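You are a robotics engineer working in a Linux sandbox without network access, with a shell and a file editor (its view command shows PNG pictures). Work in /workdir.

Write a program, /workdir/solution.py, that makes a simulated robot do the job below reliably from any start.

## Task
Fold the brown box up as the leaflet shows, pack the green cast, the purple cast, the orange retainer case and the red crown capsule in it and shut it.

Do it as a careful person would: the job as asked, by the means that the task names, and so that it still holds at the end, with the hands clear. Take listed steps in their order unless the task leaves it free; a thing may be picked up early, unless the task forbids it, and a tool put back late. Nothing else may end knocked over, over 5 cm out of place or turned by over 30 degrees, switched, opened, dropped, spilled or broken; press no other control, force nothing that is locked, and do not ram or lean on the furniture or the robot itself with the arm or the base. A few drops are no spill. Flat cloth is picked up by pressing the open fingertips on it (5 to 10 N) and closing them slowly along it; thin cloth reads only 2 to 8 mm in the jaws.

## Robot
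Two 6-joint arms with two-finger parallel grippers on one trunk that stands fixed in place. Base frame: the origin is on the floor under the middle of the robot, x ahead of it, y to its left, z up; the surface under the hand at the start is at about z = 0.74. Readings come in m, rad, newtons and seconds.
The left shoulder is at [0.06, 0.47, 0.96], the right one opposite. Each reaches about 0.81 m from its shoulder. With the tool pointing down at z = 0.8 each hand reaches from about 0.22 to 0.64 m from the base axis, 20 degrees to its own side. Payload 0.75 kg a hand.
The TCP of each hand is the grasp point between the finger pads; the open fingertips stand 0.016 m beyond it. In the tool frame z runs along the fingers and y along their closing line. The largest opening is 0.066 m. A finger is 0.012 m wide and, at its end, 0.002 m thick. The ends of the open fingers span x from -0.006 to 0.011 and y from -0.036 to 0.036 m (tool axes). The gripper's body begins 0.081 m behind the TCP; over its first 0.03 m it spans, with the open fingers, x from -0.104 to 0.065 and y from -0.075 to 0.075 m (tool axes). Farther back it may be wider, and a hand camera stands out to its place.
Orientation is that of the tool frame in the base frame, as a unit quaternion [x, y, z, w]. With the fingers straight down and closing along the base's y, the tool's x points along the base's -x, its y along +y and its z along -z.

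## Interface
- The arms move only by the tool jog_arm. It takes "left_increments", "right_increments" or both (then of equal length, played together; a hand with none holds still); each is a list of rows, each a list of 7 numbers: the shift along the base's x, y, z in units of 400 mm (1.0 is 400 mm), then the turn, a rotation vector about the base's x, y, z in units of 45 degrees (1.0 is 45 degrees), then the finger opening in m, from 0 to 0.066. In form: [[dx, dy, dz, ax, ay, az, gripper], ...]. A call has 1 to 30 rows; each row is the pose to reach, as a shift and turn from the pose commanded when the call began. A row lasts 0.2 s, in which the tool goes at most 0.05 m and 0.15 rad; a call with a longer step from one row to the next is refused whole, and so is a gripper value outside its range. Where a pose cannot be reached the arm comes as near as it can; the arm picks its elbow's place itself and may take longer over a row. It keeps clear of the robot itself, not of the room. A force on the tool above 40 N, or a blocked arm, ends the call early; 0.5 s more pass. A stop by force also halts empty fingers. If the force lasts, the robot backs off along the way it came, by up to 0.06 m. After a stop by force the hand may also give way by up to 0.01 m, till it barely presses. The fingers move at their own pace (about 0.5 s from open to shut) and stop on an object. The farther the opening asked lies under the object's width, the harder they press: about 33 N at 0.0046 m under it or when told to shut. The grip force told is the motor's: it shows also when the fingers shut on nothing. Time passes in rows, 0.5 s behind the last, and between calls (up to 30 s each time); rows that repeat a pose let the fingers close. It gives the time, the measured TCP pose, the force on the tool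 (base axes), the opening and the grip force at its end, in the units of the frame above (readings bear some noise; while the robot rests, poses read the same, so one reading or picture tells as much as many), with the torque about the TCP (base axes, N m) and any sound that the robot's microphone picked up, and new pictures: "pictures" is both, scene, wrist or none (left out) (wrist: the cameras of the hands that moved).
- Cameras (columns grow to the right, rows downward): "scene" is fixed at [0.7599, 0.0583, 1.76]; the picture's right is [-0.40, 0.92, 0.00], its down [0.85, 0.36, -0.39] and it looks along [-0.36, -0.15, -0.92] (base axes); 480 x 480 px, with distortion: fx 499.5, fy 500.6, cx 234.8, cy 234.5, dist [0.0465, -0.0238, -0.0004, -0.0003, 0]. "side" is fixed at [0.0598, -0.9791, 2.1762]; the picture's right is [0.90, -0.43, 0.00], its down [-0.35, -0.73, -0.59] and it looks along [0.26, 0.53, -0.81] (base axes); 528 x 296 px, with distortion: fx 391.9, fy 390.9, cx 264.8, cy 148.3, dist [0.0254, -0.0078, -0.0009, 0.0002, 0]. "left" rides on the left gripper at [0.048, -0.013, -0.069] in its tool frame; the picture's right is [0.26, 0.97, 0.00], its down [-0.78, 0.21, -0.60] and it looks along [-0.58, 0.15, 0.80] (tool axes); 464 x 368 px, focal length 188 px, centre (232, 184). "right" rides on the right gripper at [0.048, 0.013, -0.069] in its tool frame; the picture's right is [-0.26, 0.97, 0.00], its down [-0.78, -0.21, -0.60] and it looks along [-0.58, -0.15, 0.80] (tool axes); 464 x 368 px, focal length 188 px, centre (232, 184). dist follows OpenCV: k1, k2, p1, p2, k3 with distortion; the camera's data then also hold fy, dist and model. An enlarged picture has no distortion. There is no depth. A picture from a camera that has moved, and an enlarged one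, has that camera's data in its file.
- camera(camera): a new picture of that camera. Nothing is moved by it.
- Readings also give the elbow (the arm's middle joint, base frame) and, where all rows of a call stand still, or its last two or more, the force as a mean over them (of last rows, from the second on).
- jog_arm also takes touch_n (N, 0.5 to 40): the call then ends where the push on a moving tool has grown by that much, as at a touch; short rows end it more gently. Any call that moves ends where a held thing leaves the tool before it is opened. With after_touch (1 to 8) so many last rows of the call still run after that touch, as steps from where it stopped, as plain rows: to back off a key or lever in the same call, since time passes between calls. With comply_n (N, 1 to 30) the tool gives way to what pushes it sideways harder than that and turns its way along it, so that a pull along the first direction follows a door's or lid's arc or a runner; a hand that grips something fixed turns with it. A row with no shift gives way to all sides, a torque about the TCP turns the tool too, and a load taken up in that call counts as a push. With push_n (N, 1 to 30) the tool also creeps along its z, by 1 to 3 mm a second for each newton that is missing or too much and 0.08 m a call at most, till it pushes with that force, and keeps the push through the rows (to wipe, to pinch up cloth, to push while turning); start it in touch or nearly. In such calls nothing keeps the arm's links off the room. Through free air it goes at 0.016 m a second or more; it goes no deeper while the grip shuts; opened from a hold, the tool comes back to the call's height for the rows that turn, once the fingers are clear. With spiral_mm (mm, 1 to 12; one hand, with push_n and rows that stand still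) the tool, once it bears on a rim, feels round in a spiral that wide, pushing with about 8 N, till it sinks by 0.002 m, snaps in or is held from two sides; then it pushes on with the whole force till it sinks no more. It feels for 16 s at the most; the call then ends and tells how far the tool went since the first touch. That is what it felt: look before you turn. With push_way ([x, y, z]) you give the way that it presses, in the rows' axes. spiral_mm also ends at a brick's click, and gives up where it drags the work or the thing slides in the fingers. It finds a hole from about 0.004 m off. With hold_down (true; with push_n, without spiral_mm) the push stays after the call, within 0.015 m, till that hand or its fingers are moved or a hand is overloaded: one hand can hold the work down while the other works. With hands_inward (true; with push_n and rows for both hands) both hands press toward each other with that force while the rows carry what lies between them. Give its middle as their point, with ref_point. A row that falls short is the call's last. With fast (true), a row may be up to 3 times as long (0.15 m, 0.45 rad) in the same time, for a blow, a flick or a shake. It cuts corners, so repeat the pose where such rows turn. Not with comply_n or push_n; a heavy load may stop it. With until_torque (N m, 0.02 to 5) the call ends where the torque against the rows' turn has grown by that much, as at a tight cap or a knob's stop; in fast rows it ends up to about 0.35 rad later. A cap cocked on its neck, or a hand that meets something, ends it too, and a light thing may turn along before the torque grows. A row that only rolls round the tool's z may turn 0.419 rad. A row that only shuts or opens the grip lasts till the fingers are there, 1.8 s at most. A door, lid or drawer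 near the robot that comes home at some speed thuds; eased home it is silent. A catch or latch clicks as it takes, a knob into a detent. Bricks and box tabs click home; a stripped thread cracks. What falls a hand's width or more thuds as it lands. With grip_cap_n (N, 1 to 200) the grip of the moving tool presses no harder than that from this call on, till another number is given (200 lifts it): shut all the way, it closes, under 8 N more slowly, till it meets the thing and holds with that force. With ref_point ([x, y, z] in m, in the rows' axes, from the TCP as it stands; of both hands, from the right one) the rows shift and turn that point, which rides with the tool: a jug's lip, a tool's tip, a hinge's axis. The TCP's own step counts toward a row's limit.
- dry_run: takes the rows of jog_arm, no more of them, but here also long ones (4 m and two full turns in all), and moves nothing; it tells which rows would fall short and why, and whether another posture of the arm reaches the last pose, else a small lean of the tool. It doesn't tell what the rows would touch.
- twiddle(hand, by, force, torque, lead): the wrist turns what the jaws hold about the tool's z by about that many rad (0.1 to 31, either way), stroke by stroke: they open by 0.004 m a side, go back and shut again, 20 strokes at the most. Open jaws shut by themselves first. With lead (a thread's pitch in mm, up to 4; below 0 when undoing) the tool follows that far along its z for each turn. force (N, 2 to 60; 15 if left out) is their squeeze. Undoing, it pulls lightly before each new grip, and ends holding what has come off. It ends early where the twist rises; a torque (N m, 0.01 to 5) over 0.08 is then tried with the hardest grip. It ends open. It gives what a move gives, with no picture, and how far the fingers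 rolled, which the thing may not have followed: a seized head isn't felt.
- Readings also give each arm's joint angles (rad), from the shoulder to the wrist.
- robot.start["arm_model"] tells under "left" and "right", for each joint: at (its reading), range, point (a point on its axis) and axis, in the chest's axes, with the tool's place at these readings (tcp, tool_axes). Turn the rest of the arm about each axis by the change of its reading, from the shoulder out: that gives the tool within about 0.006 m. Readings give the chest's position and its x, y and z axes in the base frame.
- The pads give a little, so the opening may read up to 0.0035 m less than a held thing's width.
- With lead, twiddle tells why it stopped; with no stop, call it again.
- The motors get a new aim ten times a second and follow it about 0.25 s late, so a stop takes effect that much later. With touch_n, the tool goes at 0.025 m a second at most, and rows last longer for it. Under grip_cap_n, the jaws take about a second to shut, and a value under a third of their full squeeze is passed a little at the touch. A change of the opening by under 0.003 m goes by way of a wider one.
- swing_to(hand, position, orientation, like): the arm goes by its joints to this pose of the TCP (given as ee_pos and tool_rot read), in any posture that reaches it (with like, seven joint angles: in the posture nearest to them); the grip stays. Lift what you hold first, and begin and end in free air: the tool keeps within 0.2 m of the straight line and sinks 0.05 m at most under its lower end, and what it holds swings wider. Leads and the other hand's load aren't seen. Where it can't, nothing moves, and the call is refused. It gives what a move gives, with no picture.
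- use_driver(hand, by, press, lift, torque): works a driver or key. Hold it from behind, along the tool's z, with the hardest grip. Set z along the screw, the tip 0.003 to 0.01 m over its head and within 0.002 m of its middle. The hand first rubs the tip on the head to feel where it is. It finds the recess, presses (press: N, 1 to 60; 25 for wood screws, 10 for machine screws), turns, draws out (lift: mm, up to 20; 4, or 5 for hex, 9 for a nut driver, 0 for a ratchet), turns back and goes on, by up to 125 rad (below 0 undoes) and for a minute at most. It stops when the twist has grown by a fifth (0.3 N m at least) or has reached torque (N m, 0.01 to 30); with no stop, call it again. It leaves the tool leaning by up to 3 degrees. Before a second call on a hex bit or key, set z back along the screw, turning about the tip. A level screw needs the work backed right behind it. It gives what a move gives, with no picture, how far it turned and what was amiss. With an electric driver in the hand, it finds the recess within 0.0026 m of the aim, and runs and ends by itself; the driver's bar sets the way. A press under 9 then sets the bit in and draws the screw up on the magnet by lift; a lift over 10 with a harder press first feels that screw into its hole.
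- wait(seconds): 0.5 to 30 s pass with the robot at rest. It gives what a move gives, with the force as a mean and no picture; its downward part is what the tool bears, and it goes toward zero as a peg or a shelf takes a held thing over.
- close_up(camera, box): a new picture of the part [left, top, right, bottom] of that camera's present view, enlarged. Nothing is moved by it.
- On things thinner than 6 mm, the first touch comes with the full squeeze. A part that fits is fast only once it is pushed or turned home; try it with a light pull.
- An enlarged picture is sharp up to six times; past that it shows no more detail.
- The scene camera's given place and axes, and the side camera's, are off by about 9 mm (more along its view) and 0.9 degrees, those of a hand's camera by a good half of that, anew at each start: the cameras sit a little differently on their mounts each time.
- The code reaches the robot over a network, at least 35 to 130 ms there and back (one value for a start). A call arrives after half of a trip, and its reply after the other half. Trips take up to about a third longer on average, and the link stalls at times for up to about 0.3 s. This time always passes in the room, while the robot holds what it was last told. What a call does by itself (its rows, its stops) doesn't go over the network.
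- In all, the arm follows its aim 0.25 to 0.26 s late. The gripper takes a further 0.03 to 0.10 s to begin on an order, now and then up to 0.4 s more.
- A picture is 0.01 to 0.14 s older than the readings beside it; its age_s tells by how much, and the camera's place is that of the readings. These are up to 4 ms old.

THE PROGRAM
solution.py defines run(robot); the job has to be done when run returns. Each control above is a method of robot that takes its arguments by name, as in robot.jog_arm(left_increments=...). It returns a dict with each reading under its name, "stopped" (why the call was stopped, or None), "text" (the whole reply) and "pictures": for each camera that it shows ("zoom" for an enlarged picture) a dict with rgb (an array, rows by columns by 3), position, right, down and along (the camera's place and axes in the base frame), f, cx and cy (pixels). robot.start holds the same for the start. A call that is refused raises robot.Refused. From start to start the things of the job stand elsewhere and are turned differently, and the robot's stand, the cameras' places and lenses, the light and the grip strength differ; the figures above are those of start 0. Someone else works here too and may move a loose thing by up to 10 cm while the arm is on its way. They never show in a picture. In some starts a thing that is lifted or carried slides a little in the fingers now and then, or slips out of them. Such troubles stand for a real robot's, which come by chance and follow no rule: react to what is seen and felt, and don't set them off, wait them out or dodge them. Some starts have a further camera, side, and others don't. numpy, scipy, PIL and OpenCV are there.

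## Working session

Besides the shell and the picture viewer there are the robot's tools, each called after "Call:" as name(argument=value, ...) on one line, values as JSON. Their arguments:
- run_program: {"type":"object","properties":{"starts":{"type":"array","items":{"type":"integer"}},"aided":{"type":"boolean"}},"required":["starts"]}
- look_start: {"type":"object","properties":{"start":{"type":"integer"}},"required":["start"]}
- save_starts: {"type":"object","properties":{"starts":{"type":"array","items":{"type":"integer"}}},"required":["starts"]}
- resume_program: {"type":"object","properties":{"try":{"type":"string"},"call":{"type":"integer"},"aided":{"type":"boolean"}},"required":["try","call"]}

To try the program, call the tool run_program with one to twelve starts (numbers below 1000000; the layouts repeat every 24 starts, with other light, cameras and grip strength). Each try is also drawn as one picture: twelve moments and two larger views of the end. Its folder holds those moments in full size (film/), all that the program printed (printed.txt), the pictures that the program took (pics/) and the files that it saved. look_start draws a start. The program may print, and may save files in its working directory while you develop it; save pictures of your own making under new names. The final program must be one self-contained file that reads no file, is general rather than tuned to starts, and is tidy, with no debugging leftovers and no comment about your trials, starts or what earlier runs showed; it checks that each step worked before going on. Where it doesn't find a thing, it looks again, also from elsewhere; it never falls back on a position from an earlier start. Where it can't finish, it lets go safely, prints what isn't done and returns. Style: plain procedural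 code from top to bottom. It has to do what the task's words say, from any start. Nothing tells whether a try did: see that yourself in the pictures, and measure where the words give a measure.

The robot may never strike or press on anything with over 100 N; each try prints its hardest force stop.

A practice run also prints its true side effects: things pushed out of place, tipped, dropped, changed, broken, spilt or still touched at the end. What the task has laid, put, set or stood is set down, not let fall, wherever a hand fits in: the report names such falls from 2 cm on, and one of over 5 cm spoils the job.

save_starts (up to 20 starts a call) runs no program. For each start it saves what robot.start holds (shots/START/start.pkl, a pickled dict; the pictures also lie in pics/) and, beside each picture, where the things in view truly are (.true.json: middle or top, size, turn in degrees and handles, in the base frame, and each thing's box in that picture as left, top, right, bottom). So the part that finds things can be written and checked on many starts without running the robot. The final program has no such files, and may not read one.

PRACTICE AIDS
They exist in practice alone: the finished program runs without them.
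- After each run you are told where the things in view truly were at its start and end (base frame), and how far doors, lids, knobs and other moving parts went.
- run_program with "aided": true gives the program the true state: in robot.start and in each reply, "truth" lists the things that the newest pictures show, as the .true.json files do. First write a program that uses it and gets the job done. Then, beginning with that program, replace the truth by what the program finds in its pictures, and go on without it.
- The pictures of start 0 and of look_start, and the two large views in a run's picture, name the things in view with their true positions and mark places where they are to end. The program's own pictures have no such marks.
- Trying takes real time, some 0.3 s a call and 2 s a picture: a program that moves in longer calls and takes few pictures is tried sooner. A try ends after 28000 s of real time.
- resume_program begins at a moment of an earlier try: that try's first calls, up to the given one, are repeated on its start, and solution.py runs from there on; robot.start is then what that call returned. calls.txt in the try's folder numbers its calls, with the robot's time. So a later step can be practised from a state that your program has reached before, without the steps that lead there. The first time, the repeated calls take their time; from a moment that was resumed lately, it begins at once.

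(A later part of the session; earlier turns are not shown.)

Call:
run_program(starts=[0,1,5,12,17,22], aided=true)

```text
start 0: the program ran to its end; ended at 357 s after 185 calls; force stops 2, the hardest at 40 N; side effects: none; picture: runs/041_start0/film.png
truly, at the start (base frame, m): brown box middle [0.437, 0.029, 0.741], turned 0.0 degrees; green cast middle [0.442, -0.235, 0.758], turned -87.0 degrees; brown box inside top [0.437, 0.031, 0.743], turned 0.0 degrees; purple cast middle [0.549, -0.313, 0.758], turned -87.0 degrees; orange retainer case middle [0.545, -0.227, 0.757], turned -87.0 degrees; red crown capsule middle [0.449, -0.323, 0.755], turned -87.0 degrees; brown box left side middle [0.323, 0.029, 0.741], turned to 0.0 degrees (shut 90.0, open 0.0); brown box left back ear middle [0.324, 0.133, 0.741], turned to 0.0 degrees (shut 90.0, open 0.0); brown box back wall middle [0.438, 0.133, 0.741], turned to -0.0 degrees (shut 90.0, open 0.0); dispatch tray middle [0.496, -0.274, 0.746], turned -87.0 degrees; brown box left front ear middle [0.323, -0.078, 0.741], turned to -0.0 degrees (shut 90.0, open 0.0); brown box front wall middle [0.437, -0.075, 0.741], turned to -0.0 degrees (shut 90.0, open 0.0); brown box inner wall middle [0.437, -0.127, 0.741], turned to 0.0 degrees (shut 90.0, open 0.0); brown box wall top middle [0.437, -0.101, 0.741], turned to -0.0 degrees (shut 90.0, open 0.0); brown box left lid wing middle [0.334, 0.235, 0.741], turned to 0.0 degrees (shut 90.0, open 0.0); brown box lid middle [0.438, 0.232, 0.741], turned to 0.0 degrees (shut 90.0, open 0.0)
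truly, at the end (base frame, m): brown box middle [0.395, 0.027, 0.741], turned -28.0 degrees; green cast middle [0.442, -0.235, 0.758], turned -87.0 degrees; brown box inside top [0.395, 0.028, 0.743], turned -28.0 degrees; purple cast middle [0.549, -0.313, 0.758], turned -87.0 degrees; orange retainer case middle [0.545, -0.227, 0.757], turned -87.0 degrees; red crown capsule middle [0.449, -0.323, 0.755], turned -87.0 degrees; teal t-shirt middle [0.436, -0.55, 0.785], its own corners (two of the hem, then the upper outer ends) [[0.48, -0.414, 0.746], [0.454, -0.55, 0.745], [0.359, -0.464, 0.747], [0.515, -0.48, 0.745]], the middle of its top edge [0.427, -0.69, 0.753], 13% lying open; brown box left lid wing middle [0.4, 0.258, 0.742], turned to 0.5 degrees (shut 90.0, open 0.0); folded teal t-shirt middle [0.502, 0.503, 0.769], turned -89.0 degrees; folded teal t-shirt middle [0.507, 0.507, 0.749], turned -91.0 degrees; brown box left back ear middle [0.343, 0.172, 0.742], turned to 0.0 degrees (shut 90.0, open 0.0); dispatch tray middle [0.496, -0.274, 0.746], turned -87.0 degrees; brown box lid flap middle [0.535, 0.289, 0.742], turned to 0.3 degrees (shut 90.0, open 0.0); brown box lid middle [0.491, 0.206, 0.742], turned to -0.1 degrees (shut 90.0, open 0.0); grey laundry basket middle [0.565, -0.55, 0.765], turned -90.0 degrees; brown box inner wall middle [0.321, -0.11, 0.742], turned to -0.0 degrees (shut 90.0, open 0.0)
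truly, parts that move: brown box left side turns from 90 (shut) to 0 (open) degrees: 0 at the start, -0.1 to 0.7 on the way, 0.4 at the end; brown box left back ear turns from 90 (shut) to 0 (open) degrees: 0 at the start, 0 to 0.1 on the way, 0 at the end; brown box back wall turns from 90 (shut) to 0 (open) degrees: -0 at the start, -0.1 to 0.2 on the way, 0.1 at the end; brown box left front ear turns from 90 (shut) to 0 (open) degrees: -0 at the start, -0.3 to 0.1 on the way, -0 at the end; brown box front wall turns from 90 (shut) to 0 (open) degrees: -0 at the start, -0.1 to 0.6 on the way, 0.3 at the end; brown box inner wall turns from 90 (shut) to 0 (open) degrees: 0 at the start, 0 to 0 on the way, -0 at the end; brown box wall top turns from 90 (shut) to 0 (open) degrees: -0 at the start, -0 to 1.1 on the way, 0.8 at the end; brown box left lid wing turns from 90 (shut) to 0 (open) degrees: 0 at the start, 0 to 0.6 on the way, 0.5 at the end

start 1: the program ran to its end; ended at 292 s after 146 calls; force stops 0; side effects: none; picture: runs/041_start1/film.png
truly, at the start (base frame, m): brown box middle [0.355, 0.014, 0.741], turned -31.0 degrees; green cast middle [0.367, -0.23, 0.758], turned -87.0 degrees; brown box inside top [0.356, 0.015, 0.743], turned -31.0 degrees; purple cast middle [0.473, -0.309, 0.758], turned -87.0 degrees; orange retainer case middle [0.47, -0.223, 0.757], turned -87.0 degrees; red crown capsule middle [0.373, -0.319, 0.755], turned -87.0 degrees; teal t-shirt middle [0.386, -0.55, 0.785], its own corners (two of the hem, then the upper outer ends) [[0.43, -0.414, 0.746], [0.404, -0.55, 0.745], [0.309, -0.464, 0.747], [0.465, -0.48, 0.745]], the middle of its top edge [0.377, -0.69, 0.753], 13% lying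 open; dispatch tray middle [0.42, -0.269, 0.746], turned -87.0 degrees; brown box left side middle [0.257, 0.073, 0.741], turned to 0.0 degrees (shut 90.0, open 0.0); grey laundry basket middle [0.515, -0.55, 0.765], turned -90.0 degrees; brown box left front ear middle [0.202, -0.019, 0.741], turned to -0.0 degrees (shut 90.0, open 0.0); brown box front wall middle [0.301, -0.076, 0.741], turned to -0.0 degrees (shut 90.0, open 0.0); brown box left back ear middle [0.311, 0.161, 0.741], turned to 0.0 degrees (shut 90.0, open 0.0); brown box wall top middle [0.288, -0.098, 0.741], turned to -0.0 degrees (shut 90.0, open 0.0); brown box back wall middle [0.409, 0.103, 0.741], turned to -0.0 degrees (shut 90.0, open 0.0); brown box right front ear middle [0.397, -0.137, 0.741], turned to -0.0 degrees (shut 90.0, open 0.0)
truly, at the end (base frame, m): brown box middle [0.375, 0.04, 0.742], turned -26.0 degrees; green cast middle [0.367, -0.23, 0.758], turned -87.0 degrees; brown box inside top [0.376, 0.042, 0.743], turned -26.0 degrees; purple cast middle [0.473, -0.309, 0.758], turned -87.0 degrees; orange retainer case middle [0.47, -0.223, 0.757], turned -87.0 degrees; red crown capsule middle [0.373, -0.319, 0.755], turned -87.0 degrees; teal t-shirt middle [0.386, -0.55, 0.785], its own corners (two of the hem, then the upper outer ends) [[0.43, -0.414, 0.746], [0.404, -0.55, 0.745], [0.309, -0.464, 0.747], [0.465, -0.48, 0.745]], the middle of its top edge [0.377, -0.69, 0.753], 13% lying open; folded teal t-shirt middle [0.452, 0.503, 0.769], turned -89.0 degrees; brown box left lid wing middle [0.373, 0.271, 0.742], turned to 0.4 degrees (shut 90.0, open 0.0); folded teal t-shirt middle [0.457, 0.507, 0.749], turned -91.0 degrees; dispatch tray middle [0.42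, -0.269, 0.746], turned -87.0 degrees; brown box left back ear middle [0.319, 0.183, 0.748], turned to -0.1 degrees (shut 90.0, open 0.0); brown box lid flap middle [0.507, 0.307, 0.742], turned to 0.3 degrees (shut 90.0, open 0.0); grey laundry basket middle [0.515, -0.55, 0.765], turned -90.0 degrees; brown box lid middle [0.465, 0.222, 0.741], turned to 0.0 degrees (shut 90.0, open 0.0); brown box inner wall middle [0.306, -0.099, 0.743], turned to -0.0 degrees (shut 90.0, open 0.0)
truly, parts that move: brown box left side turns from 90 (shut) to 0 (open) degrees: 0 at the start, -0.1 to 40.4 on the way, 16 at the end; brown box left front ear turns from 90 (shut) to 0 (open) degrees: -0 at the start, -0.2 to 0.4 on the way, 0.1 at the end; brown box front wall turns from 90 (shut) to 0 (open) degrees: -0 at the start, -0.1 to 2.5 on the way, 0.8 at the end; brown box left back ear turns from 90 (shut) to 0 (open) degrees: 0 at the start, -0.1 to 0.1 on the way, -0.1 at the end; brown box wall top turns from 90 (shut) to 0 (open) degrees: -0 at the start, -0 to 0.8 on the way, 0.6 at the end; brown box back wall turns from 90 (shut) to 0 (open) degrees: -0 at the start, -0.1 to 13.1 on the way, -0 at the end; brown box right front ear turns from 90 (shut) to 0 (open) degrees: -0 at the start, -0 to 0.1 on the way, 0.1 at the end; brown box left lid wing turns from 90 (shut) to 0 (open) degrees: 0 at the start, 0 to 0.5 on the way, 0.4 at the end

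start 5: the program ran to its end; ended at 563 s after 273 calls; force stops 0; side effects: none; picture: runs/041_start5/film.png
truly, at the start (base frame, m): brown box middle [0.394, 0.043, 0.741], turned -17.0 degrees; green cast middle [0.462, -0.225, 0.758], turned -93.0 degrees; brown box inside top [0.394, 0.045, 0.743], turned -17.0 degrees; purple cast middle [0.559, -0.314, 0.758], turned -93.0 degrees; orange retainer case middle [0.565, -0.228, 0.757], turned -93.0 degrees; red crown capsule middle [0.459, -0.314, 0.755], turned -93.0 degrees; brown box left side middle [0.285, 0.076, 0.741], turned to 0.0 degrees (shut 90.0, open 0.0); dispatch tray middle [0.511, -0.269, 0.746], turned -93.0 degrees; brown box front wall middle [0.364, -0.057, 0.741], turned to -0.0 degrees (shut 90.0, open 0.0); brown box left front ear middle [0.254, -0.026, 0.741], turned to -0.0 degrees (shut 90.0, open 0.0); brown box wall top middle [0.357, -0.082, 0.741], turned to -0.0 degrees (shut 90.0, open 0.0); brown box back wall middle [0.424, 0.143, 0.741], turned to -0.0 degrees (shut 90.0, open 0.0); brown box left back ear middle [0.315, 0.175, 0.741], turned to 0.0 degrees (shut 90.0, open 0.0); brown box inner wall middle [0.349, -0.106, 0.741], turned to 0.0 degrees (shut 90.0, open 0.0); brown box right side middle [0.503, 0.01, 0.741], turned to 0.0 degrees (shut 90.0, open 0.0); brown box right front ear middle [0.472, -0.092, 0.741], turned to -0.0 degrees (shut 90.0, open 0.0)
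truly, at the end (base frame, m): brown box middle [0.374, 0.038, 0.741], turned -26.0 degrees; green cast middle [0.462, -0.225, 0.758], turned -93.0 degrees; brown box inside top [0.375, 0.04, 0.743], turned -26.0 degrees; purple cast middle [0.559, -0.314, 0.758], turned -93.0 degrees; orange retainer case middle [0.565, -0.228, 0.757], turned -93.0 degrees; red crown capsule middle [0.459, -0.314, 0.755], turned -93.0 degrees; teal t-shirt middle [0.436, -0.55, 0.785], its own corners (two of the hem, then the upper outer ends) [[0.48, -0.414, 0.746], [0.455, -0.55, 0.745], [0.359, -0.464, 0.747], [0.515, -0.48, 0.745]], the middle of its top edge [0.427, -0.689, 0.753], 13% lying open; brown box left lid wing middle [0.37, 0.269, 0.742], turned to 1.2 degrees (shut 90.0, open 0.0); folded teal t-shirt middle [0.501, 0.503, 0.769], turned -89.0 degrees; folded teal t-shirt middle [0.507, 0.507, 0.749], turned -91.0 degrees; brown box left back ear middle [0.327, 0.174, 0.764], turned to -23.4 degrees (shut 90.0, open 0.0); brown box lid flap middle [0.504, 0.307, 0.742], turned to 0.4 degrees (shut 90.0, open 0.0); brown box lid middle [0.463, 0.221, 0.742], turned to -0.1 degrees (shut 90.0, open 0.0); dispatch tray middle [0.511, -0.269, 0.746], turned -93.0 degrees; grey laundry basket middle [0.565, -0.55, 0.765], turned -90.0 degrees; brown box back wall middle [0.42, 0.132, 0.742], turned to 0.1 degrees (shut 90.0, open 0.0)
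truly, parts that move: brown box left side turns from 90 (shut) to 0 (open) degrees: 0 at the start, -0.1 to 150.6 on the way, 89.6 at the end; brown box front wall turns from 90 (shut) to 0 (open) degrees: -0 at the start, -0.1 to 2.2 on the way, 0 at the end; brown box left front ear turns from 90 (shut) to 0 (open) degrees: -0 at the start, -45.3 to -0 on the way, -23.4 at the end; brown box wall top turns from 90 (shut) to 0 (open) degrees: -0 at the start, -0 to 0.8 on the way, 0.5 at the end; brown box back wall turns from 90 (shut) to 0 (open) degrees: -0 at the start, -0.1 to 13.3 on the way, 0.1 at the end; brown box left back ear turns from 90 (shut) to 0 (open) degrees: 0 at the start, -45.2 to 1.9 on the way, -23.4 at the end; brown box inner wall turns from 90 (shut) to 0 (open) degrees: 0 at the start, 0 to 0 on the way, -0 at the end; brown box right side turns from 90 (shut) to 0 (open) degrees: 0 at the start, 0 to 149.6 on the way, 88.2 at the end

start 12: the program ran to its end; ended at 808 s after 378 calls; force stops 2, the hardest at 40 N; side effects: none; picture: runs/041_start12/film.png
truly, at the start (base frame, m): brown box middle [0.402, 0.047, 0.741], turned 21.0 degrees; green cast middle [0.362, -0.224, 0.758], turned -96.0 degrees; brown box inside top [0.401, 0.048, 0.743], turned 21.0 degrees; purple cast middle [0.454, -0.319, 0.758], turned -96.0 degrees; orange retainer case middle [0.465, -0.233, 0.757], turned -96.0 degrees; red crown capsule middle [0.354, -0.312, 0.755], turned -96.0 degrees; brown box left side middle [0.296, 0.006, 0.741], turned to 0.0 degrees (shut 90.0, open 0.0); brown box back wall middle [0.364, 0.144, 0.741], turned to -0.0 degrees (shut 90.0, open 0.0); brown box left back ear middle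 [0.258, 0.102, 0.741], turned to 0.0 degrees (shut 90.0, open 0.0); brown box front wall middle [0.44, -0.05, 0.741], turned to -0.0 degrees (shut 90.0, open 0.0); dispatch tray middle [0.409, -0.271, 0.746], turned -96.0 degrees; brown box left front ear middle [0.334, -0.094, 0.741], turned to -0.0 degrees (shut 90.0, open 0.0); teal t-shirt middle [0.386, -0.55, 0.785], its own corners (two of the hem, then the upper outer ends) [[0.43, -0.414, 0.746], [0.405, -0.55, 0.745], [0.309, -0.464, 0.747], [0.465, -0.48, 0.745]], the middle of its top edge [0.377, -0.689, 0.753], 13% lying open; brown box wall top middle [0.449, -0.075, 0.741], turned to -0.0 degrees (shut 90.0, open 0.0); brown box right side middle [0.509, 0.088, 0.741], turned to 0.0 degrees (shut 90.0, open 0.0); brown box inner wall middle [0.458, -0.098, 0.741], turned to 0.0 degrees (shut 90.0, open 0.0)
truly, at the end (base frame, m): brown box middle [0.402, 0.027, 0.742], turned -27.0 degrees; green cast middle [0.362, -0.23, 0.758], turned -95.0 degrees; brown box inside top [0.403, 0.029, 0.743], turned -27.0 degrees; purple cast middle [0.455, -0.323, 0.758], turned -95.0 degrees; orange retainer case middle [0.464, -0.237, 0.757], turned -95.0 degrees; red crown capsule middle [0.355, -0.319, 0.755], turned -95.0 degrees; folded teal t-shirt middle [0.451, 0.503, 0.769], turned -89.0 degrees; folded teal t-shirt middle [0.457, 0.507, 0.749], turned -92.0 degrees; teal t-shirt middle [0.386, -0.55, 0.785], its own corners (two of the hem, then the upper outer ends) [[0.43, -0.414, 0.746], [0.405, -0.55, 0.745], [0.309, -0.464, 0.747], [0.465, -0.48, 0.745]], the middle of its top edge [0.377, -0.689, 0.753], 13% lying open; brown box left lid wing middle [0.402, 0.258, 0.742], turned to 1.2 degrees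 (shut 90.0, open 0.0); dispatch tray middle [0.409, -0.277, 0.746], turned -95.0 degrees; brown box left back ear middle [0.348, 0.171, 0.748], turned to 0.7 degrees (shut 90.0, open 0.0); brown box lid flap middle [0.537, 0.293, 0.742], turned to 0.2 degrees (shut 90.0, open 0.0); brown box lid middle [0.494, 0.208, 0.741], turned to 0.0 degrees (shut 90.0, open 0.0); grey laundry basket middle [0.515, -0.55, 0.765], turned -90.0 degrees; brown box inner wall middle [0.332, -0.112, 0.742], turned to 0.2 degrees (shut 90.0, open 0.0)
truly, parts that move: brown box left side turns from 90 (shut) to 0 (open) degrees: 0 at the start, -0.1 to 37.2 on the way, 16 at the end; brown box back wall turns from 90 (shut) to 0 (open) degrees: -0 at the start, -0.1 to 11.3 on the way, -0 at the end; brown box left back ear turns from 90 (shut) to 0 (open) degrees: 0 at the start, -0.1 to 2 on the way, 0.7 at the end; brown box front wall turns from 90 (shut) to 0 (open) degrees: -0 at the start, -0.1 to 1.9 on the way, 0 at the end; brown box left front ear turns from 90 (shut) to 0 (open) degrees: -0 at the start, -0.3 to 0.3 on the way, 0.1 at the end; brown box wall top turns from 90 (shut) to 0 (open) degrees: -0 at the start, -0 to 0.8 on the way, 0.5 at the end; brown box right side turns from 90 (shut) to 0 (open) degrees: 0 at the start, 0 to 157.3 on the way, 92.3 at the end; brown box inner wall turns from 90 (shut) to 0 (open) degrees: 0 at the start, 0 to 0.2 on the way, 0.2 at the end

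start 17: the program ran to its end; ended at 1045 s after 544 calls; force stops 0; side effects: none; picture: runs/041_start17/film.png
truly, at the start (base frame, m): brown box middle [0.288, -0.053, 0.741], turned -8.0 degrees; green cast middle [0.269, -0.291, 0.758], turned -90.0 degrees; brown box inside top [0.289, -0.051, 0.743], turned -8.0 degrees; purple cast middle [0.371, -0.375, 0.758], turned -90.0 degrees; orange retainer case middle [0.372, -0.289, 0.757], turned -90.0 degrees; red crown capsule middle [0.271, -0.38, 0.755], turned -90.0 degrees; brown box back wall middle [0.303, 0.051, 0.741], turned to -0.0 degrees (shut 90.0, open 0.0); brown box front wall middle [0.274, -0.156, 0.741], turned to -0.0 degrees (shut 90.0, open 0.0); brown box left side middle [0.175, -0.037, 0.741], turned to 0.0 degrees (shut 90.0, open 0.0); brown box right side middle [0.401, -0.068, 0.741], turned to 0.0 degrees (shut 90.0, open 0.0); dispatch tray middle [0.321, -0.333, 0.746], turned -90.0 degrees; brown box wall top middle [0.271, -0.182, 0.741], turned to -0.0 degrees (shut 90.0, open 0.0); brown box left back ear middle [0.19, 0.065, 0.741], turned to 0.0 degrees (shut 90.0, open 0.0); brown box left front ear middle [0.161, -0.143, 0.741], turned to -0.0 degrees (shut 90.0, open 0.0); brown box inner wall middle [0.267, -0.207, 0.741], turned to 0.0 degrees (shut 90.0, open 0.0); brown box right back ear middle [0.415, 0.034, 0.741], turned to 0.0 degrees (shut 90.0, open 0.0)
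truly, at the end (base frame, m): brown box middle [0.399, -0.021, 0.742], turned -15.0 degrees; green cast middle [0.269, -0.291, 0.758], turned -90.0 degrees; brown box inside top [0.4, -0.019, 0.743], turned -15.0 degrees; purple cast middle [0.371, -0.375, 0.758], turned -90.0 degrees; orange retainer case middle [0.372, -0.289, 0.757], turned -90.0 degrees; red crown capsule middle [0.271, -0.38, 0.755], turned -90.0 degrees; dispatch tray middle [0.321, -0.333, 0.746], turned -90.0 degrees; folded teal t-shirt middle [0.411, 0.494, 0.769], turned -85.0 degrees; teal t-shirt middle [0.336, -0.6, 0.785], its own corners (two of the hem, then the upper outer ends) [[0.38, -0.464, 0.746], [0.355, -0.6, 0.745], [0.259, -0.514, 0.747], [0.415, -0.53, 0.745]], the middle of its top edge [0.327, -0.739, 0.753], 13% lying open; folded teal t-shirt middle [0.415, 0.503, 0.749], turned -87.0 degrees; brown box left lid wing middle [0.35, 0.203, 0.755], turned to 0.8 degrees (shut 90.0, open 0.0); brown box lid flap middle [0.473, 0.265, 0.771], turned to 1.1 degrees (shut 90.0, open 0.0); grey laundry basket middle [0.465, -0.6, 0.765], turned -90.0 degrees; brown box lid middle [0.45, 0.175, 0.755], turned to 10.4 degrees (shut 90.0, open 0.0); brown box wall top middle [0.379, -0.097, 0.787], turned to 84.0 degrees (shut 90.0, open 0.0); brown box front wall middle [0.379, -0.1, 0.764], turned to 89.4 degrees (shut 90.0, open 0.0)
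truly, parts that move: brown box back wall turns from 90 (shut) to 0 (open) degrees: -0 at the start, -1.3 to 11.4 on the way, -0.6 at the end; brown box front wall turns from 90 (shut) to 0 (open) degrees: -0 at the start, -0.1 to 90.6 on the way, 89.4 at the end; brown box left side turns from 90 (shut) to 0 (open) degrees: 0 at the start, -0.1 to 148.1 on the way, 90.7 at the end; brown box right side turns from 90 (shut) to 0 (open) degrees: 0 at the start, 0 to 151.9 on the way, 90.7 at the end; brown box wall top turns from 90 (shut) to 0 (open) degrees: -0 at the start, -0 to 97.3 on the way, 84 at the end; brown box left back ear turns from 90 (shut) to 0 (open) degrees: 0 at the start, -34.5 to 138.9 on the way, 82 at the end; brown box left front ear turns from 90 (shut) to 0 (open) degrees: -0 at the start, -34.6 to 136.9 on the way, 89.6 at the end; brown box inner wall turns from 90 (shut) to 0 (open) degrees: 0 at the start, 0 to 110.1 on the way, 95 at the end

start 22: the program ran to its end; ended at 1400 s after 682 calls; force stops 0; side effects: none; picture: runs/041_start22/film.png
truly, at the start (base frame, m): brown box middle [0.439, 0.025, 0.741], turned -6.0 degrees; green cast middle [0.446, -0.232, 0.758], turned -91.0 degrees; brown box inside top [0.439, 0.027, 0.743], turned -6.0 degrees; purple cast middle [0.547, -0.317, 0.758], turned -91.0 degrees; orange retainer case middle [0.549, -0.231, 0.757], turned -91.0 degrees; red crown capsule middle [0.447, -0.321, 0.755], turned -91.0 degrees; brown box left side middle [0.326, 0.036, 0.741], turned to 0.0 degrees (shut 90.0, open 0.0); brown box left back ear middle [0.336, 0.14, 0.741], turned to 0.0 degrees (shut 90.0, open 0.0); brown box left front ear middle [0.315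, -0.07, 0.741], turned to -0.0 degrees (shut 90.0, open 0.0); brown box back wall middle [0.449, 0.129, 0.741], turned to -0.0 degrees (shut 90.0, open 0.0); brown box front wall middle [0.429, -0.078, 0.741], turned to -0.0 degrees (shut 90.0, open 0.0); teal t-shirt middle [0.486, -0.55, 0.785], its own corners (two of the hem, then the upper outer ends) [[0.53, -0.414, 0.746], [0.504, -0.55, 0.745], [0.409, -0.464, 0.747], [0.565, -0.48, 0.745]], the middle of its top edge [0.477, -0.69, 0.753], 13% lying open; brown box wall top middle [0.427, -0.104, 0.741], turned to -0.0 degrees (shut 90.0, open 0.0); dispatch tray middle [0.497, -0.274, 0.746], turned -91.0 degrees; brown box inner wall middle [0.424, -0.129, 0.741], turned to 0.0 degrees (shut 90.0, open 0.0); brown box right side middle [0.553, 0.014, 0.741], turned to 0.0 degrees (shut 90.0, open 0.0)
truly, at the end (base frame, m): brown box middle [0.388, -0.033, 0.742], turned -5.0 degrees; green cast middle [0.446, -0.232, 0.758], turned -91.0 degrees; brown box inside top [0.388, -0.031, 0.743], turned -5.0 degrees; purple cast middle [0.547, -0.317, 0.758], turned -91.0 degrees; orange retainer case middle [0.549, -0.231, 0.757], turned -91.0 degrees; red crown capsule middle [0.447, -0.321, 0.755], turned -91.0 degrees; brown box lid flap middle [0.412, 0.261, 0.775], turned to 1.1 degrees (shut 90.0, open 0.0); teal t-shirt middle [0.486, -0.55, 0.785], its own corners (two of the hem, then the upper outer ends) [[0.53, -0.414, 0.746], [0.504, -0.55, 0.745], [0.409, -0.464, 0.747], [0.565, -0.48, 0.745]], the middle of its top edge [0.477, -0.69, 0.753], 13% lying open; brown box left lid wing middle [0.301, 0.18, 0.757], turned to 0.9 degrees (shut 90.0, open 0.0); folded teal t-shirt middle [0.552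, 0.502, 0.769], turned -89.0 degrees; dispatch tray middle [0.497, -0.274, 0.746], turned -91.0 degrees; brown box lid middle [0.404, 0.168, 0.756], turned to 11.2 degrees (shut 90.0, open 0.0); folded teal t-shirt middle [0.557, 0.507, 0.749], turned -91.0 degrees; brown box wall top middle [0.382, -0.111, 0.787], turned to 82.2 degrees (shut 90.0, open 0.0); brown box left front ear middle [0.319, -0.106, 0.764], turned to 89.6 degrees (shut 90.0, open 0.0); brown box front wall middle [0.381, -0.114, 0.764], turned to 89.4 degrees (shut 90.0, open 0.0)
truly, parts that move: brown box left side turns from 90 (shut) to 0 (open) degrees: 0 at the start, -0.1 to 153.2 on the way, 89.3 at the end; brown box left back ear turns from 90 (shut) to 0 (open) degrees: 0 at the start, -55.3 to 136.8 on the way, 80.9 at the end; brown box left front ear turns from 90 (shut) to 0 (open) degrees: -0 at the start, -55.3 to 139.7 on the way, 89.6 at the end; brown box back wall turns from 90 (shut) to 0 (open) degrees: -0 at the start, -2.4 to 13.3 on the way, -0 at the end; brown box front wall turns from 90 (shut) to 0 (open) degrees: -0 at the start, -0.1 to 90.7 on the way, 89.4 at the end; brown box wall top turns from 90 (shut) to 0 (open) degrees: -0 at the start, -0 to 97.3 on the way, 82.2 at the end; brown box inner wall turns from 90 (shut) to 0 (open) degrees: 0 at the start, 0 to 109.6 on the way, 96.8 at the end; brown box right side turns from 90 (shut) to 0 (open) degrees: 0 at the start, 0 to 150.8 on the way, 88.9 at the end
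```

```bash
cd /workdir; wc runs/041*/log.txt; grep -hE "^##|Trying|Not done|packed|TROUBLE" runs/041*/log.txt | grep -v "^##"
```

```text
   47   444  2426 runs/041_start0/log.txt
   43   406  2271 runs/041_start1/log.txt
   86   741  4158 runs/041_start12/log.txt
  164  1165  6794 runs/041_start17/log.txt
  199  1415  8087 runs/041_start22/log.txt
   79   651  3796 runs/041_start5/log.txt
  618  4822 27532 total
Trying to fold up the far side: the fingertip does not hold the card's edge.
Trying to fold up the far side: the fingertip does not hold the card's edge.
Trying to fold up the far side: the fingertip does not hold the card's edge.
Trying to fold up the far side: the fingertip does not hold the card's edge.
Not done: fold up the far side, fold up the near side, turn in the far front ear, turn in the near front ear, raise the front wall, roll the inner wall over, turn in the far back ear, turn in the near back ear, raise the back wall, fold the far wing, fold the near wing, fold the flap, pack the green cast, pack the purple cast, pack the orange retainer case, pack the red crown capsule, shut the lid.
Trying to fold up the far side: the fingertip does not hold the card's edge.
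Trying to fold up the far side: the fingertip does not hold the card's edge.
Trying to fold up the far side: the fingertip does not hold the card's edge.
Trying to fold up the far side: the fingertip does not hold the card's edge.
Not done: fold up the far side, fold up the near side, turn in the far front ear, turn in the near front ear, raise the front wall, roll the inner wall over, turn in the far back ear, turn in the near back ear, raise the back wall, fold the far wing, fold the near wing, fold the flap, pack the green cast, pack the purple cast, pack the orange retainer case, pack the red crown capsule, shut the lid.
Trying to fold up the far side: the fingertip does not hold the card's edge.
Trying to fold up the near side: the near side does not stand.
Trying to fold up the near side: the near side does not stand.
Trying to fold up the near side: the near side does not stand.
Trying to fold up the near side: the near side does not stand.
Not done: fold up the near side, turn in the far front ear, turn in the near front ear, raise the front wall, roll the inner wall over, turn in the far back ear, turn in the near back ear, raise the back wall, fold the far wing, fold the near wing, fold the flap, pack the green cast, pack the purple cast, pack the orange retainer case, pack the red crown capsule, shut the lid.
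Trying to raise the back wall: the back wall stays down.
Trying to raise the back wall: the back wall stays down.
Trying to raise the back wall: the back wall stays down.
Trying to raise the back wall: the back wall stays down.
Not done: raise the back wall, fold the far wing, fold the near wing, fold the flap, pack the green cast, pack the purple cast, pack the orange retainer case, pack the red crown capsule, shut the lid.
Trying to fold up the far side: the fingertip does not hold the card's edge.
Trying to fold up the far side: the fingertip does not hold the card's edge.
Trying to fold up the far side: the fingertip does not hold the card's edge.
Trying to fold up the near side: the near side does not stand.
Trying to fold up the near side: the near side does not stand.
Trying to raise the front wall: the front wall stays down.
Trying to turn in the near back ear: the box is not where it was.
Trying to raise the back wall: the back wall stays down.
Trying to raise the back wall: the back wall stays down.
Trying to raise the back wall: the back wall stays down.
Trying to raise the back wall: the back wall stays down.
Not done: raise the back wall, fold the far wing, fold the near wing, fold the flap, pack the green cast, pack the purple cast, pack the orange retainer case, pack the red crown capsule, shut the lid.
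Trying to fold up the far side: the fingertip does not hold the card's edge.
Trying to fold up the near side: the near side does not stand.
Trying to fold up the near side: the near side does not stand.
Trying to fold up the near side: the near side does not stand.
Trying to fold up the near side: the near side does not stand.
Not done: fold up the near side, turn in the far front ear, turn in the near front ear, raise the front wall, roll the inner wall over, turn in the far back ear, turn in the near back ear, raise the back wall, fold the far wing, fold the near wing, fold the flap, pack the green cast, pack the purple cast, pack the orange retainer case, pack the red crown capsule, shut the lid.
```

```bash
cd /workdir && for s in 0 1; do echo "=== $s"; grep -vE "^MARK|^Not done" runs/041_start$s/log.txt | cut -c1-170; done; echo === 22;  grep -vE "^MARK|^Not done" runs/041_start22/log.txt | cut -c1-150 | head -90
```

```text
=== 0
## find the blank
   calibrate (348 209 205 232 117 135 193 188 185 183 109 139 166 348)  
  => True d(7 -2 -0.3)
## fold up the far side
   look  (393.6 33.4 -327.8) d(7 -1 -0.2)
   look  (376.4 44.5 -431.1) d(8 -2 -0.3)
   >> stopped in row 4 (right hand): the force on the tool passed its limit at 40 N (the readings are from after the stop); the commanded pose is now the measured one
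   refine   d(8 -1 -0.3)
   >> stopped in row 3 (left hand): the force on the tool passed its limit at 40 N (the readings are from after the stop); the commanded pose is now the measured one
   catch_edge left (0.97 234.6) w65.7 
   grip left 0.0  
   sweep left (33 204.0) w0.0 d(15 -5 -1.3)
   sweep left (13 206.7) w0.0 d(15 -5 -1.3)
   grip left 66.1  
   sweep left (13 224.9) w66.1 d(15 -5 -1.3)
Trying to fold up the far side: the fingertip does not hold the card's edge.
   look  (382.4 40.2 -439.3) d(8 -1 -0.8)
   refine   d(8 -1 -0.8)
   catch_edge left (0.90 228.4) w66.1 
   grip left 46.4  
   sweep left (38 202.7) w13.7 d(16 -9 -1.8)
   sweep left (15 214.0) w0.0 d(16 -9 -1.8)
   grip left 65.7  
   sweep left (14 232.6) w65.7 d(16 -9 -1.8)
Trying to fold up the far side: the fingertip does not hold the card's edge.
   look  (388.5 31.6 -455.7) d(8 -2 -0.9)
   look  (376.7 43.3 -457.3) d(8 -1 -0.8)
   refine   d(8 -2 -0.8)
   catch_edge left (0.91 228.8) w66.1 
   grip left 57.4  
   sweep left (38 209.5) w29.3 d(12 -7 -0.8)
   sweep left (15 219.6) w0.0 d(12 -7 -0.8)
   grip left 66.1  
   sweep left (14 236.9) w66.1 d(12 -7 -0.8)
Trying to fold up the far side: the fingertip does not hold the card's edge.
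   look  (379.2 37.3 -466.6) d(8 -1 -0.3)
   refine   d(8 -2 -0.2)
   catch_edge left (0.91 228.5) w66.1 
   grip left 44.1  
   sweep left (40 198.7) w0.0 d(16 -10 -1.2)
   sweep left (15 212.0) w0.0 d(16 -10 -1.2)
   grip left 65.7  
   sweep left (14 230.3) w65.7 d(16 -10 -1.2)
Trying to fold up the far side: the fingertip does not hold the card's edge.
  => False d(16 -10 -1.2)
=== 1
## find the blank
   calibrate (312 210 200 161 162 98 157 143 130 151 128 153 108 312)  
  => True d(-1 -2 -0.2)
## fold up the far side
   look  (377.8 49.2 -447.5) d(-2 -2 -0.4)
   refine   d(-2 -2 -0.4)
   catch_edge left (-312.3 226.8) w65.9 
   grip left 53.8  
   sweep left (36 211.9) w36.7 d(2 -8 -0.4) tilt2
   sweep left (14 216.7) w0.0 d(2 -8 -0.4) tilt2
   grip left 65.9  
   sweep left (14 234.3) w65.9 d(2 -8 -0.4) tilt2
Trying to fold up the far side: the fingertip does not hold the card's edge.
   look  (381.1 42.7 -453.2) d(-1 -2 -0.0)
   refine   d(-0 -4 -0.1) tilt2
   catch_edge left (-315.2 222.9) w65.9 
   grip left 64.6  
   sweep left (35 218.1) w54.9 d(16 -13 -0.1) tilt36 fs=36 ns=5 bw=11 fw=4
   sweep left (15 217.3) w11.6 d(2 -6 -0.1) tilt13 fs=13 ns=22 bw=3
   grip left 65.9  
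   sweep left (14 236.2) w65.9 d(1 -5 -0.1) tilt11 ns=5
Trying to fold up the far side: the fingertip does not hold the card's edge.
   look  (380.7 41.0 -454.7) d(-1 -2 0.1)
   refine   d(1 -3 -0.4) tilt9 fs=8
   catch_edge left (-173.4 219.1) w65.9 
   grip left 64.0  
   sweep left (39 205.2) w27.4 d(19 -13 0.6) tilt39 fs=39 ns=15 bw=12
   sweep left (17 206.7) w8.6 d(1 -3 -0.4) tilt13 fs=14 ns=40 bw=3
   grip left 65.9  
   sweep left (14 232.4) w65.9 d(0 -3 -0.4) tilt11 ns=16
Trying to fold up the far side: the fingertip does not hold the card's edge.
   look  (379.3 41.3 -448.9) d(-1 -2 -0.3) bw=-0
   refine   d(-1 -2 -0.5) tilt9 fs=9
   catch_edge left (-289.0 219.5) w65.9 
   grip left 56.4  
   sweep left (41 196.2) w2.7 d(17 -12 -0.5) tilt39 fs=39 ns=33 bw=12
   sweep left (14 212.7) w14.3 d(-3 -1 -0.5) tilt13 fs=14 bw=3
   grip left 65.5  
   sweep left (14 229.9) w65.5 d(-4 -1 -0.5) tilt10 fs=10 ns=16
Trying to fold up the far side: the fingertip does not hold the card's edge.
  => False d(-5 -1 -0.5) fs=14 bw=-0
=== 22
## find the blank
   calibrate (322 183 164 183 126 112 155 158 135 144 124 155 110 322)  
  => True d(3 -0 -0.6)
## fold up the far side
   look  (430.7 34.0 -304.1) d(3 0 -0.6)
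   look  (425.1 38.2 -362.7) d(3 -0 -0.2)
   look  (420.4 40.8 -387.7) d(3 0 0.2)
   refine   d(3 -0 0.2)
   catch_edge left (89.6 226.8) w66.1 
   grip left 57.0  
   sweep left (38 206.1) w20.3 d(6 -4 -0.8)
   sweep left (15 218.3) w0.0 d(5 -4 -0.8)
   grip left 65.5  
   sweep left (14 236.0) w65.5 d(5 -4 -0.8)
Trying to fold up the far side: the fingertip does not hold the card's edge.
   look  (421.9 35.9 -396.9) d(3 0 -0.3)
   refine   d(3 -0 -0.2)
   catch_edge left (111.7 226.6) w66.1 
   grip left 53.9  
   sweep left (38 207.1) w26.2 d(8 -5 -0.2)
   sweep left (15 215.7) w0.0 d(8 -5 -0.2)
   grip left 66.1  
   sweep left (14 233.6) w66.1 d(8 -5 -0.2)
Trying to fold up the far side: the fingertip does not hold the card's edge.
   look  (425.4 30.0 -406.3) d(4 -0 0.3)
   look  (413.0 44.8 -421.2) d(3 0 0.1)
   refine   d(3 0 0.2)
   catch_edge left (73.2 226.7) w66.1 
   grip left 63.3  
   sweep left (35 215.3) w50.0 d(4 -4 0.2) tilt2
   sweep left (15 219.6) w0.0 d(4 -4 0.2) tilt2
   grip left 66.1  
   sweep left (14 237.7) w66.1 d(4 -4 0.2) tilt2
Trying to fold up the far side: the fingertip does not hold the card's edge.
   look  (412.0 39.9 -428.5) d(3 0 -0.4)
   refine   d(3 -1 -0.4) tilt2
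   catch_edge left (61.4 224.7) w66.1 
   grip left 65.1  
   sweep left (36 216.9) w50.0 d(19 -11 -0.4) tilt37 fs=37 ns=5 bw=11 fw=4
   sweep left (15 219.7) w13.3 d(5 -4 -0.4) tilt14 fs=14 ns=18 bw=3
   grip left 66.1  
   sweep left (14 237.6) w66.1 d(3 -4 -0.4) tilt10 fs=10 ns=3
   look  (410.1 36.6 -431.7) d(3 -1 -0.3)
   refine   d(3 0 -0.3) bw=0 fs=15
   catch_edge right (1.99 35.7) w66.1 
   sweep right (137 31.7) w66.1 d(3 0 -0.3) ffe=-12 fs=141 fbe=-12
   sweep right (142 31.7) w66.1 d(2 0 -0.3) ffe=-26 fs=146 fbe=-26
   sweep right (145 31.5) w66.1 d(2 0 -0.3) ffe=-34 fs=149 fbe=-34
   bend right   d(2 0 -0.3) ffe=-45 fbe=-45
   sweep right (68 60.2) w66.1 d(2 0 -0.3) ffe=-24 fs=90 fbe=-24
   find_angle far side 90  
   track 443 {'far side': (90, 76)}
  => True d(3 -1 0.1)
## fold up the near side
   refine   d(3 -1 0.2)
   check_pinch right  w1.8 d(3 -1 0.2) ns=0
   pinch right  w1.8 d(3 -1 0.2)
   check_pinch right  w1.8 d(-15 7 -0.8) tilt38 ns=38 bw=12 nw=4
   look  (407.6 37.3 -443.0) d(3 -0 -0.6) nw=1 ns=14
   refine   d(3 0 -0.6) bw=0
   catch_edge left (-7 50.6) w66.1 
   sweep left (156 31.8) w66.1 d(3 -1 -0.6) ns=18
   bend left   d(2 -2 -0.6)
   sweep left (69 60.0) w66.1 d(2 -2 -0.6)
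   find_angle near side 20  
   track 434 {'near side': (19, 7)}
Trying to fold up the near side: the near side does not stand.
   look  (406.1 35.3 -444.7) d(3 -0 -0.5)
   refine   d(3 -1 -0.5)
   catch_edge left (-7 49.8) w66.1 
   sweep left (156 32.0) w66.1 d(2 -1 -0.5)
   bend left   d(2 -2 -0.5)
   sweep left (70 61.0) w66.1 d(2 -2 -0.5)
   find_angle near side 10  
   track 440 {'near side': (20, 7)}
Trying to fold up the near side: the near side does not stand.
   look  (404.5 33.1 -446.7) d(3 -0 -0.4)
   look  (412.9 45.8 -428.9) d(3 0 -0.4)
   refine   d(3 -0 -0.4)
   catch_edge left (3.02 34.8) w66.1 
   sweep left (139 37.1) w66.1 d(3 -1 -0.4) nbe=-20 ns=144 nfe=-20
   sweep left (144 37.1) w66.1 d(3 -1 -0.4) nbe=-35 ns=149 nfe=-35
   sweep left (147 37.0) w66.1 d(3 -1 -0.4) nbe=-48 ns=152 nfe=-48
   bend left   d(3 -1 -0.4) nbe=-55 nfe=-55
   sweep left (69 60.7) w65.8 d(3 -1 -0.4) nbe=-30 ns=92 nfe=-30
   find_angle near side 90  
   track 446 {'near side': (91, 37)}
  => True d(3 0 -0.1)
## turn in the far front ear
   look  (396.4 27.0 -139.5) d(3 0 -0.0)
```

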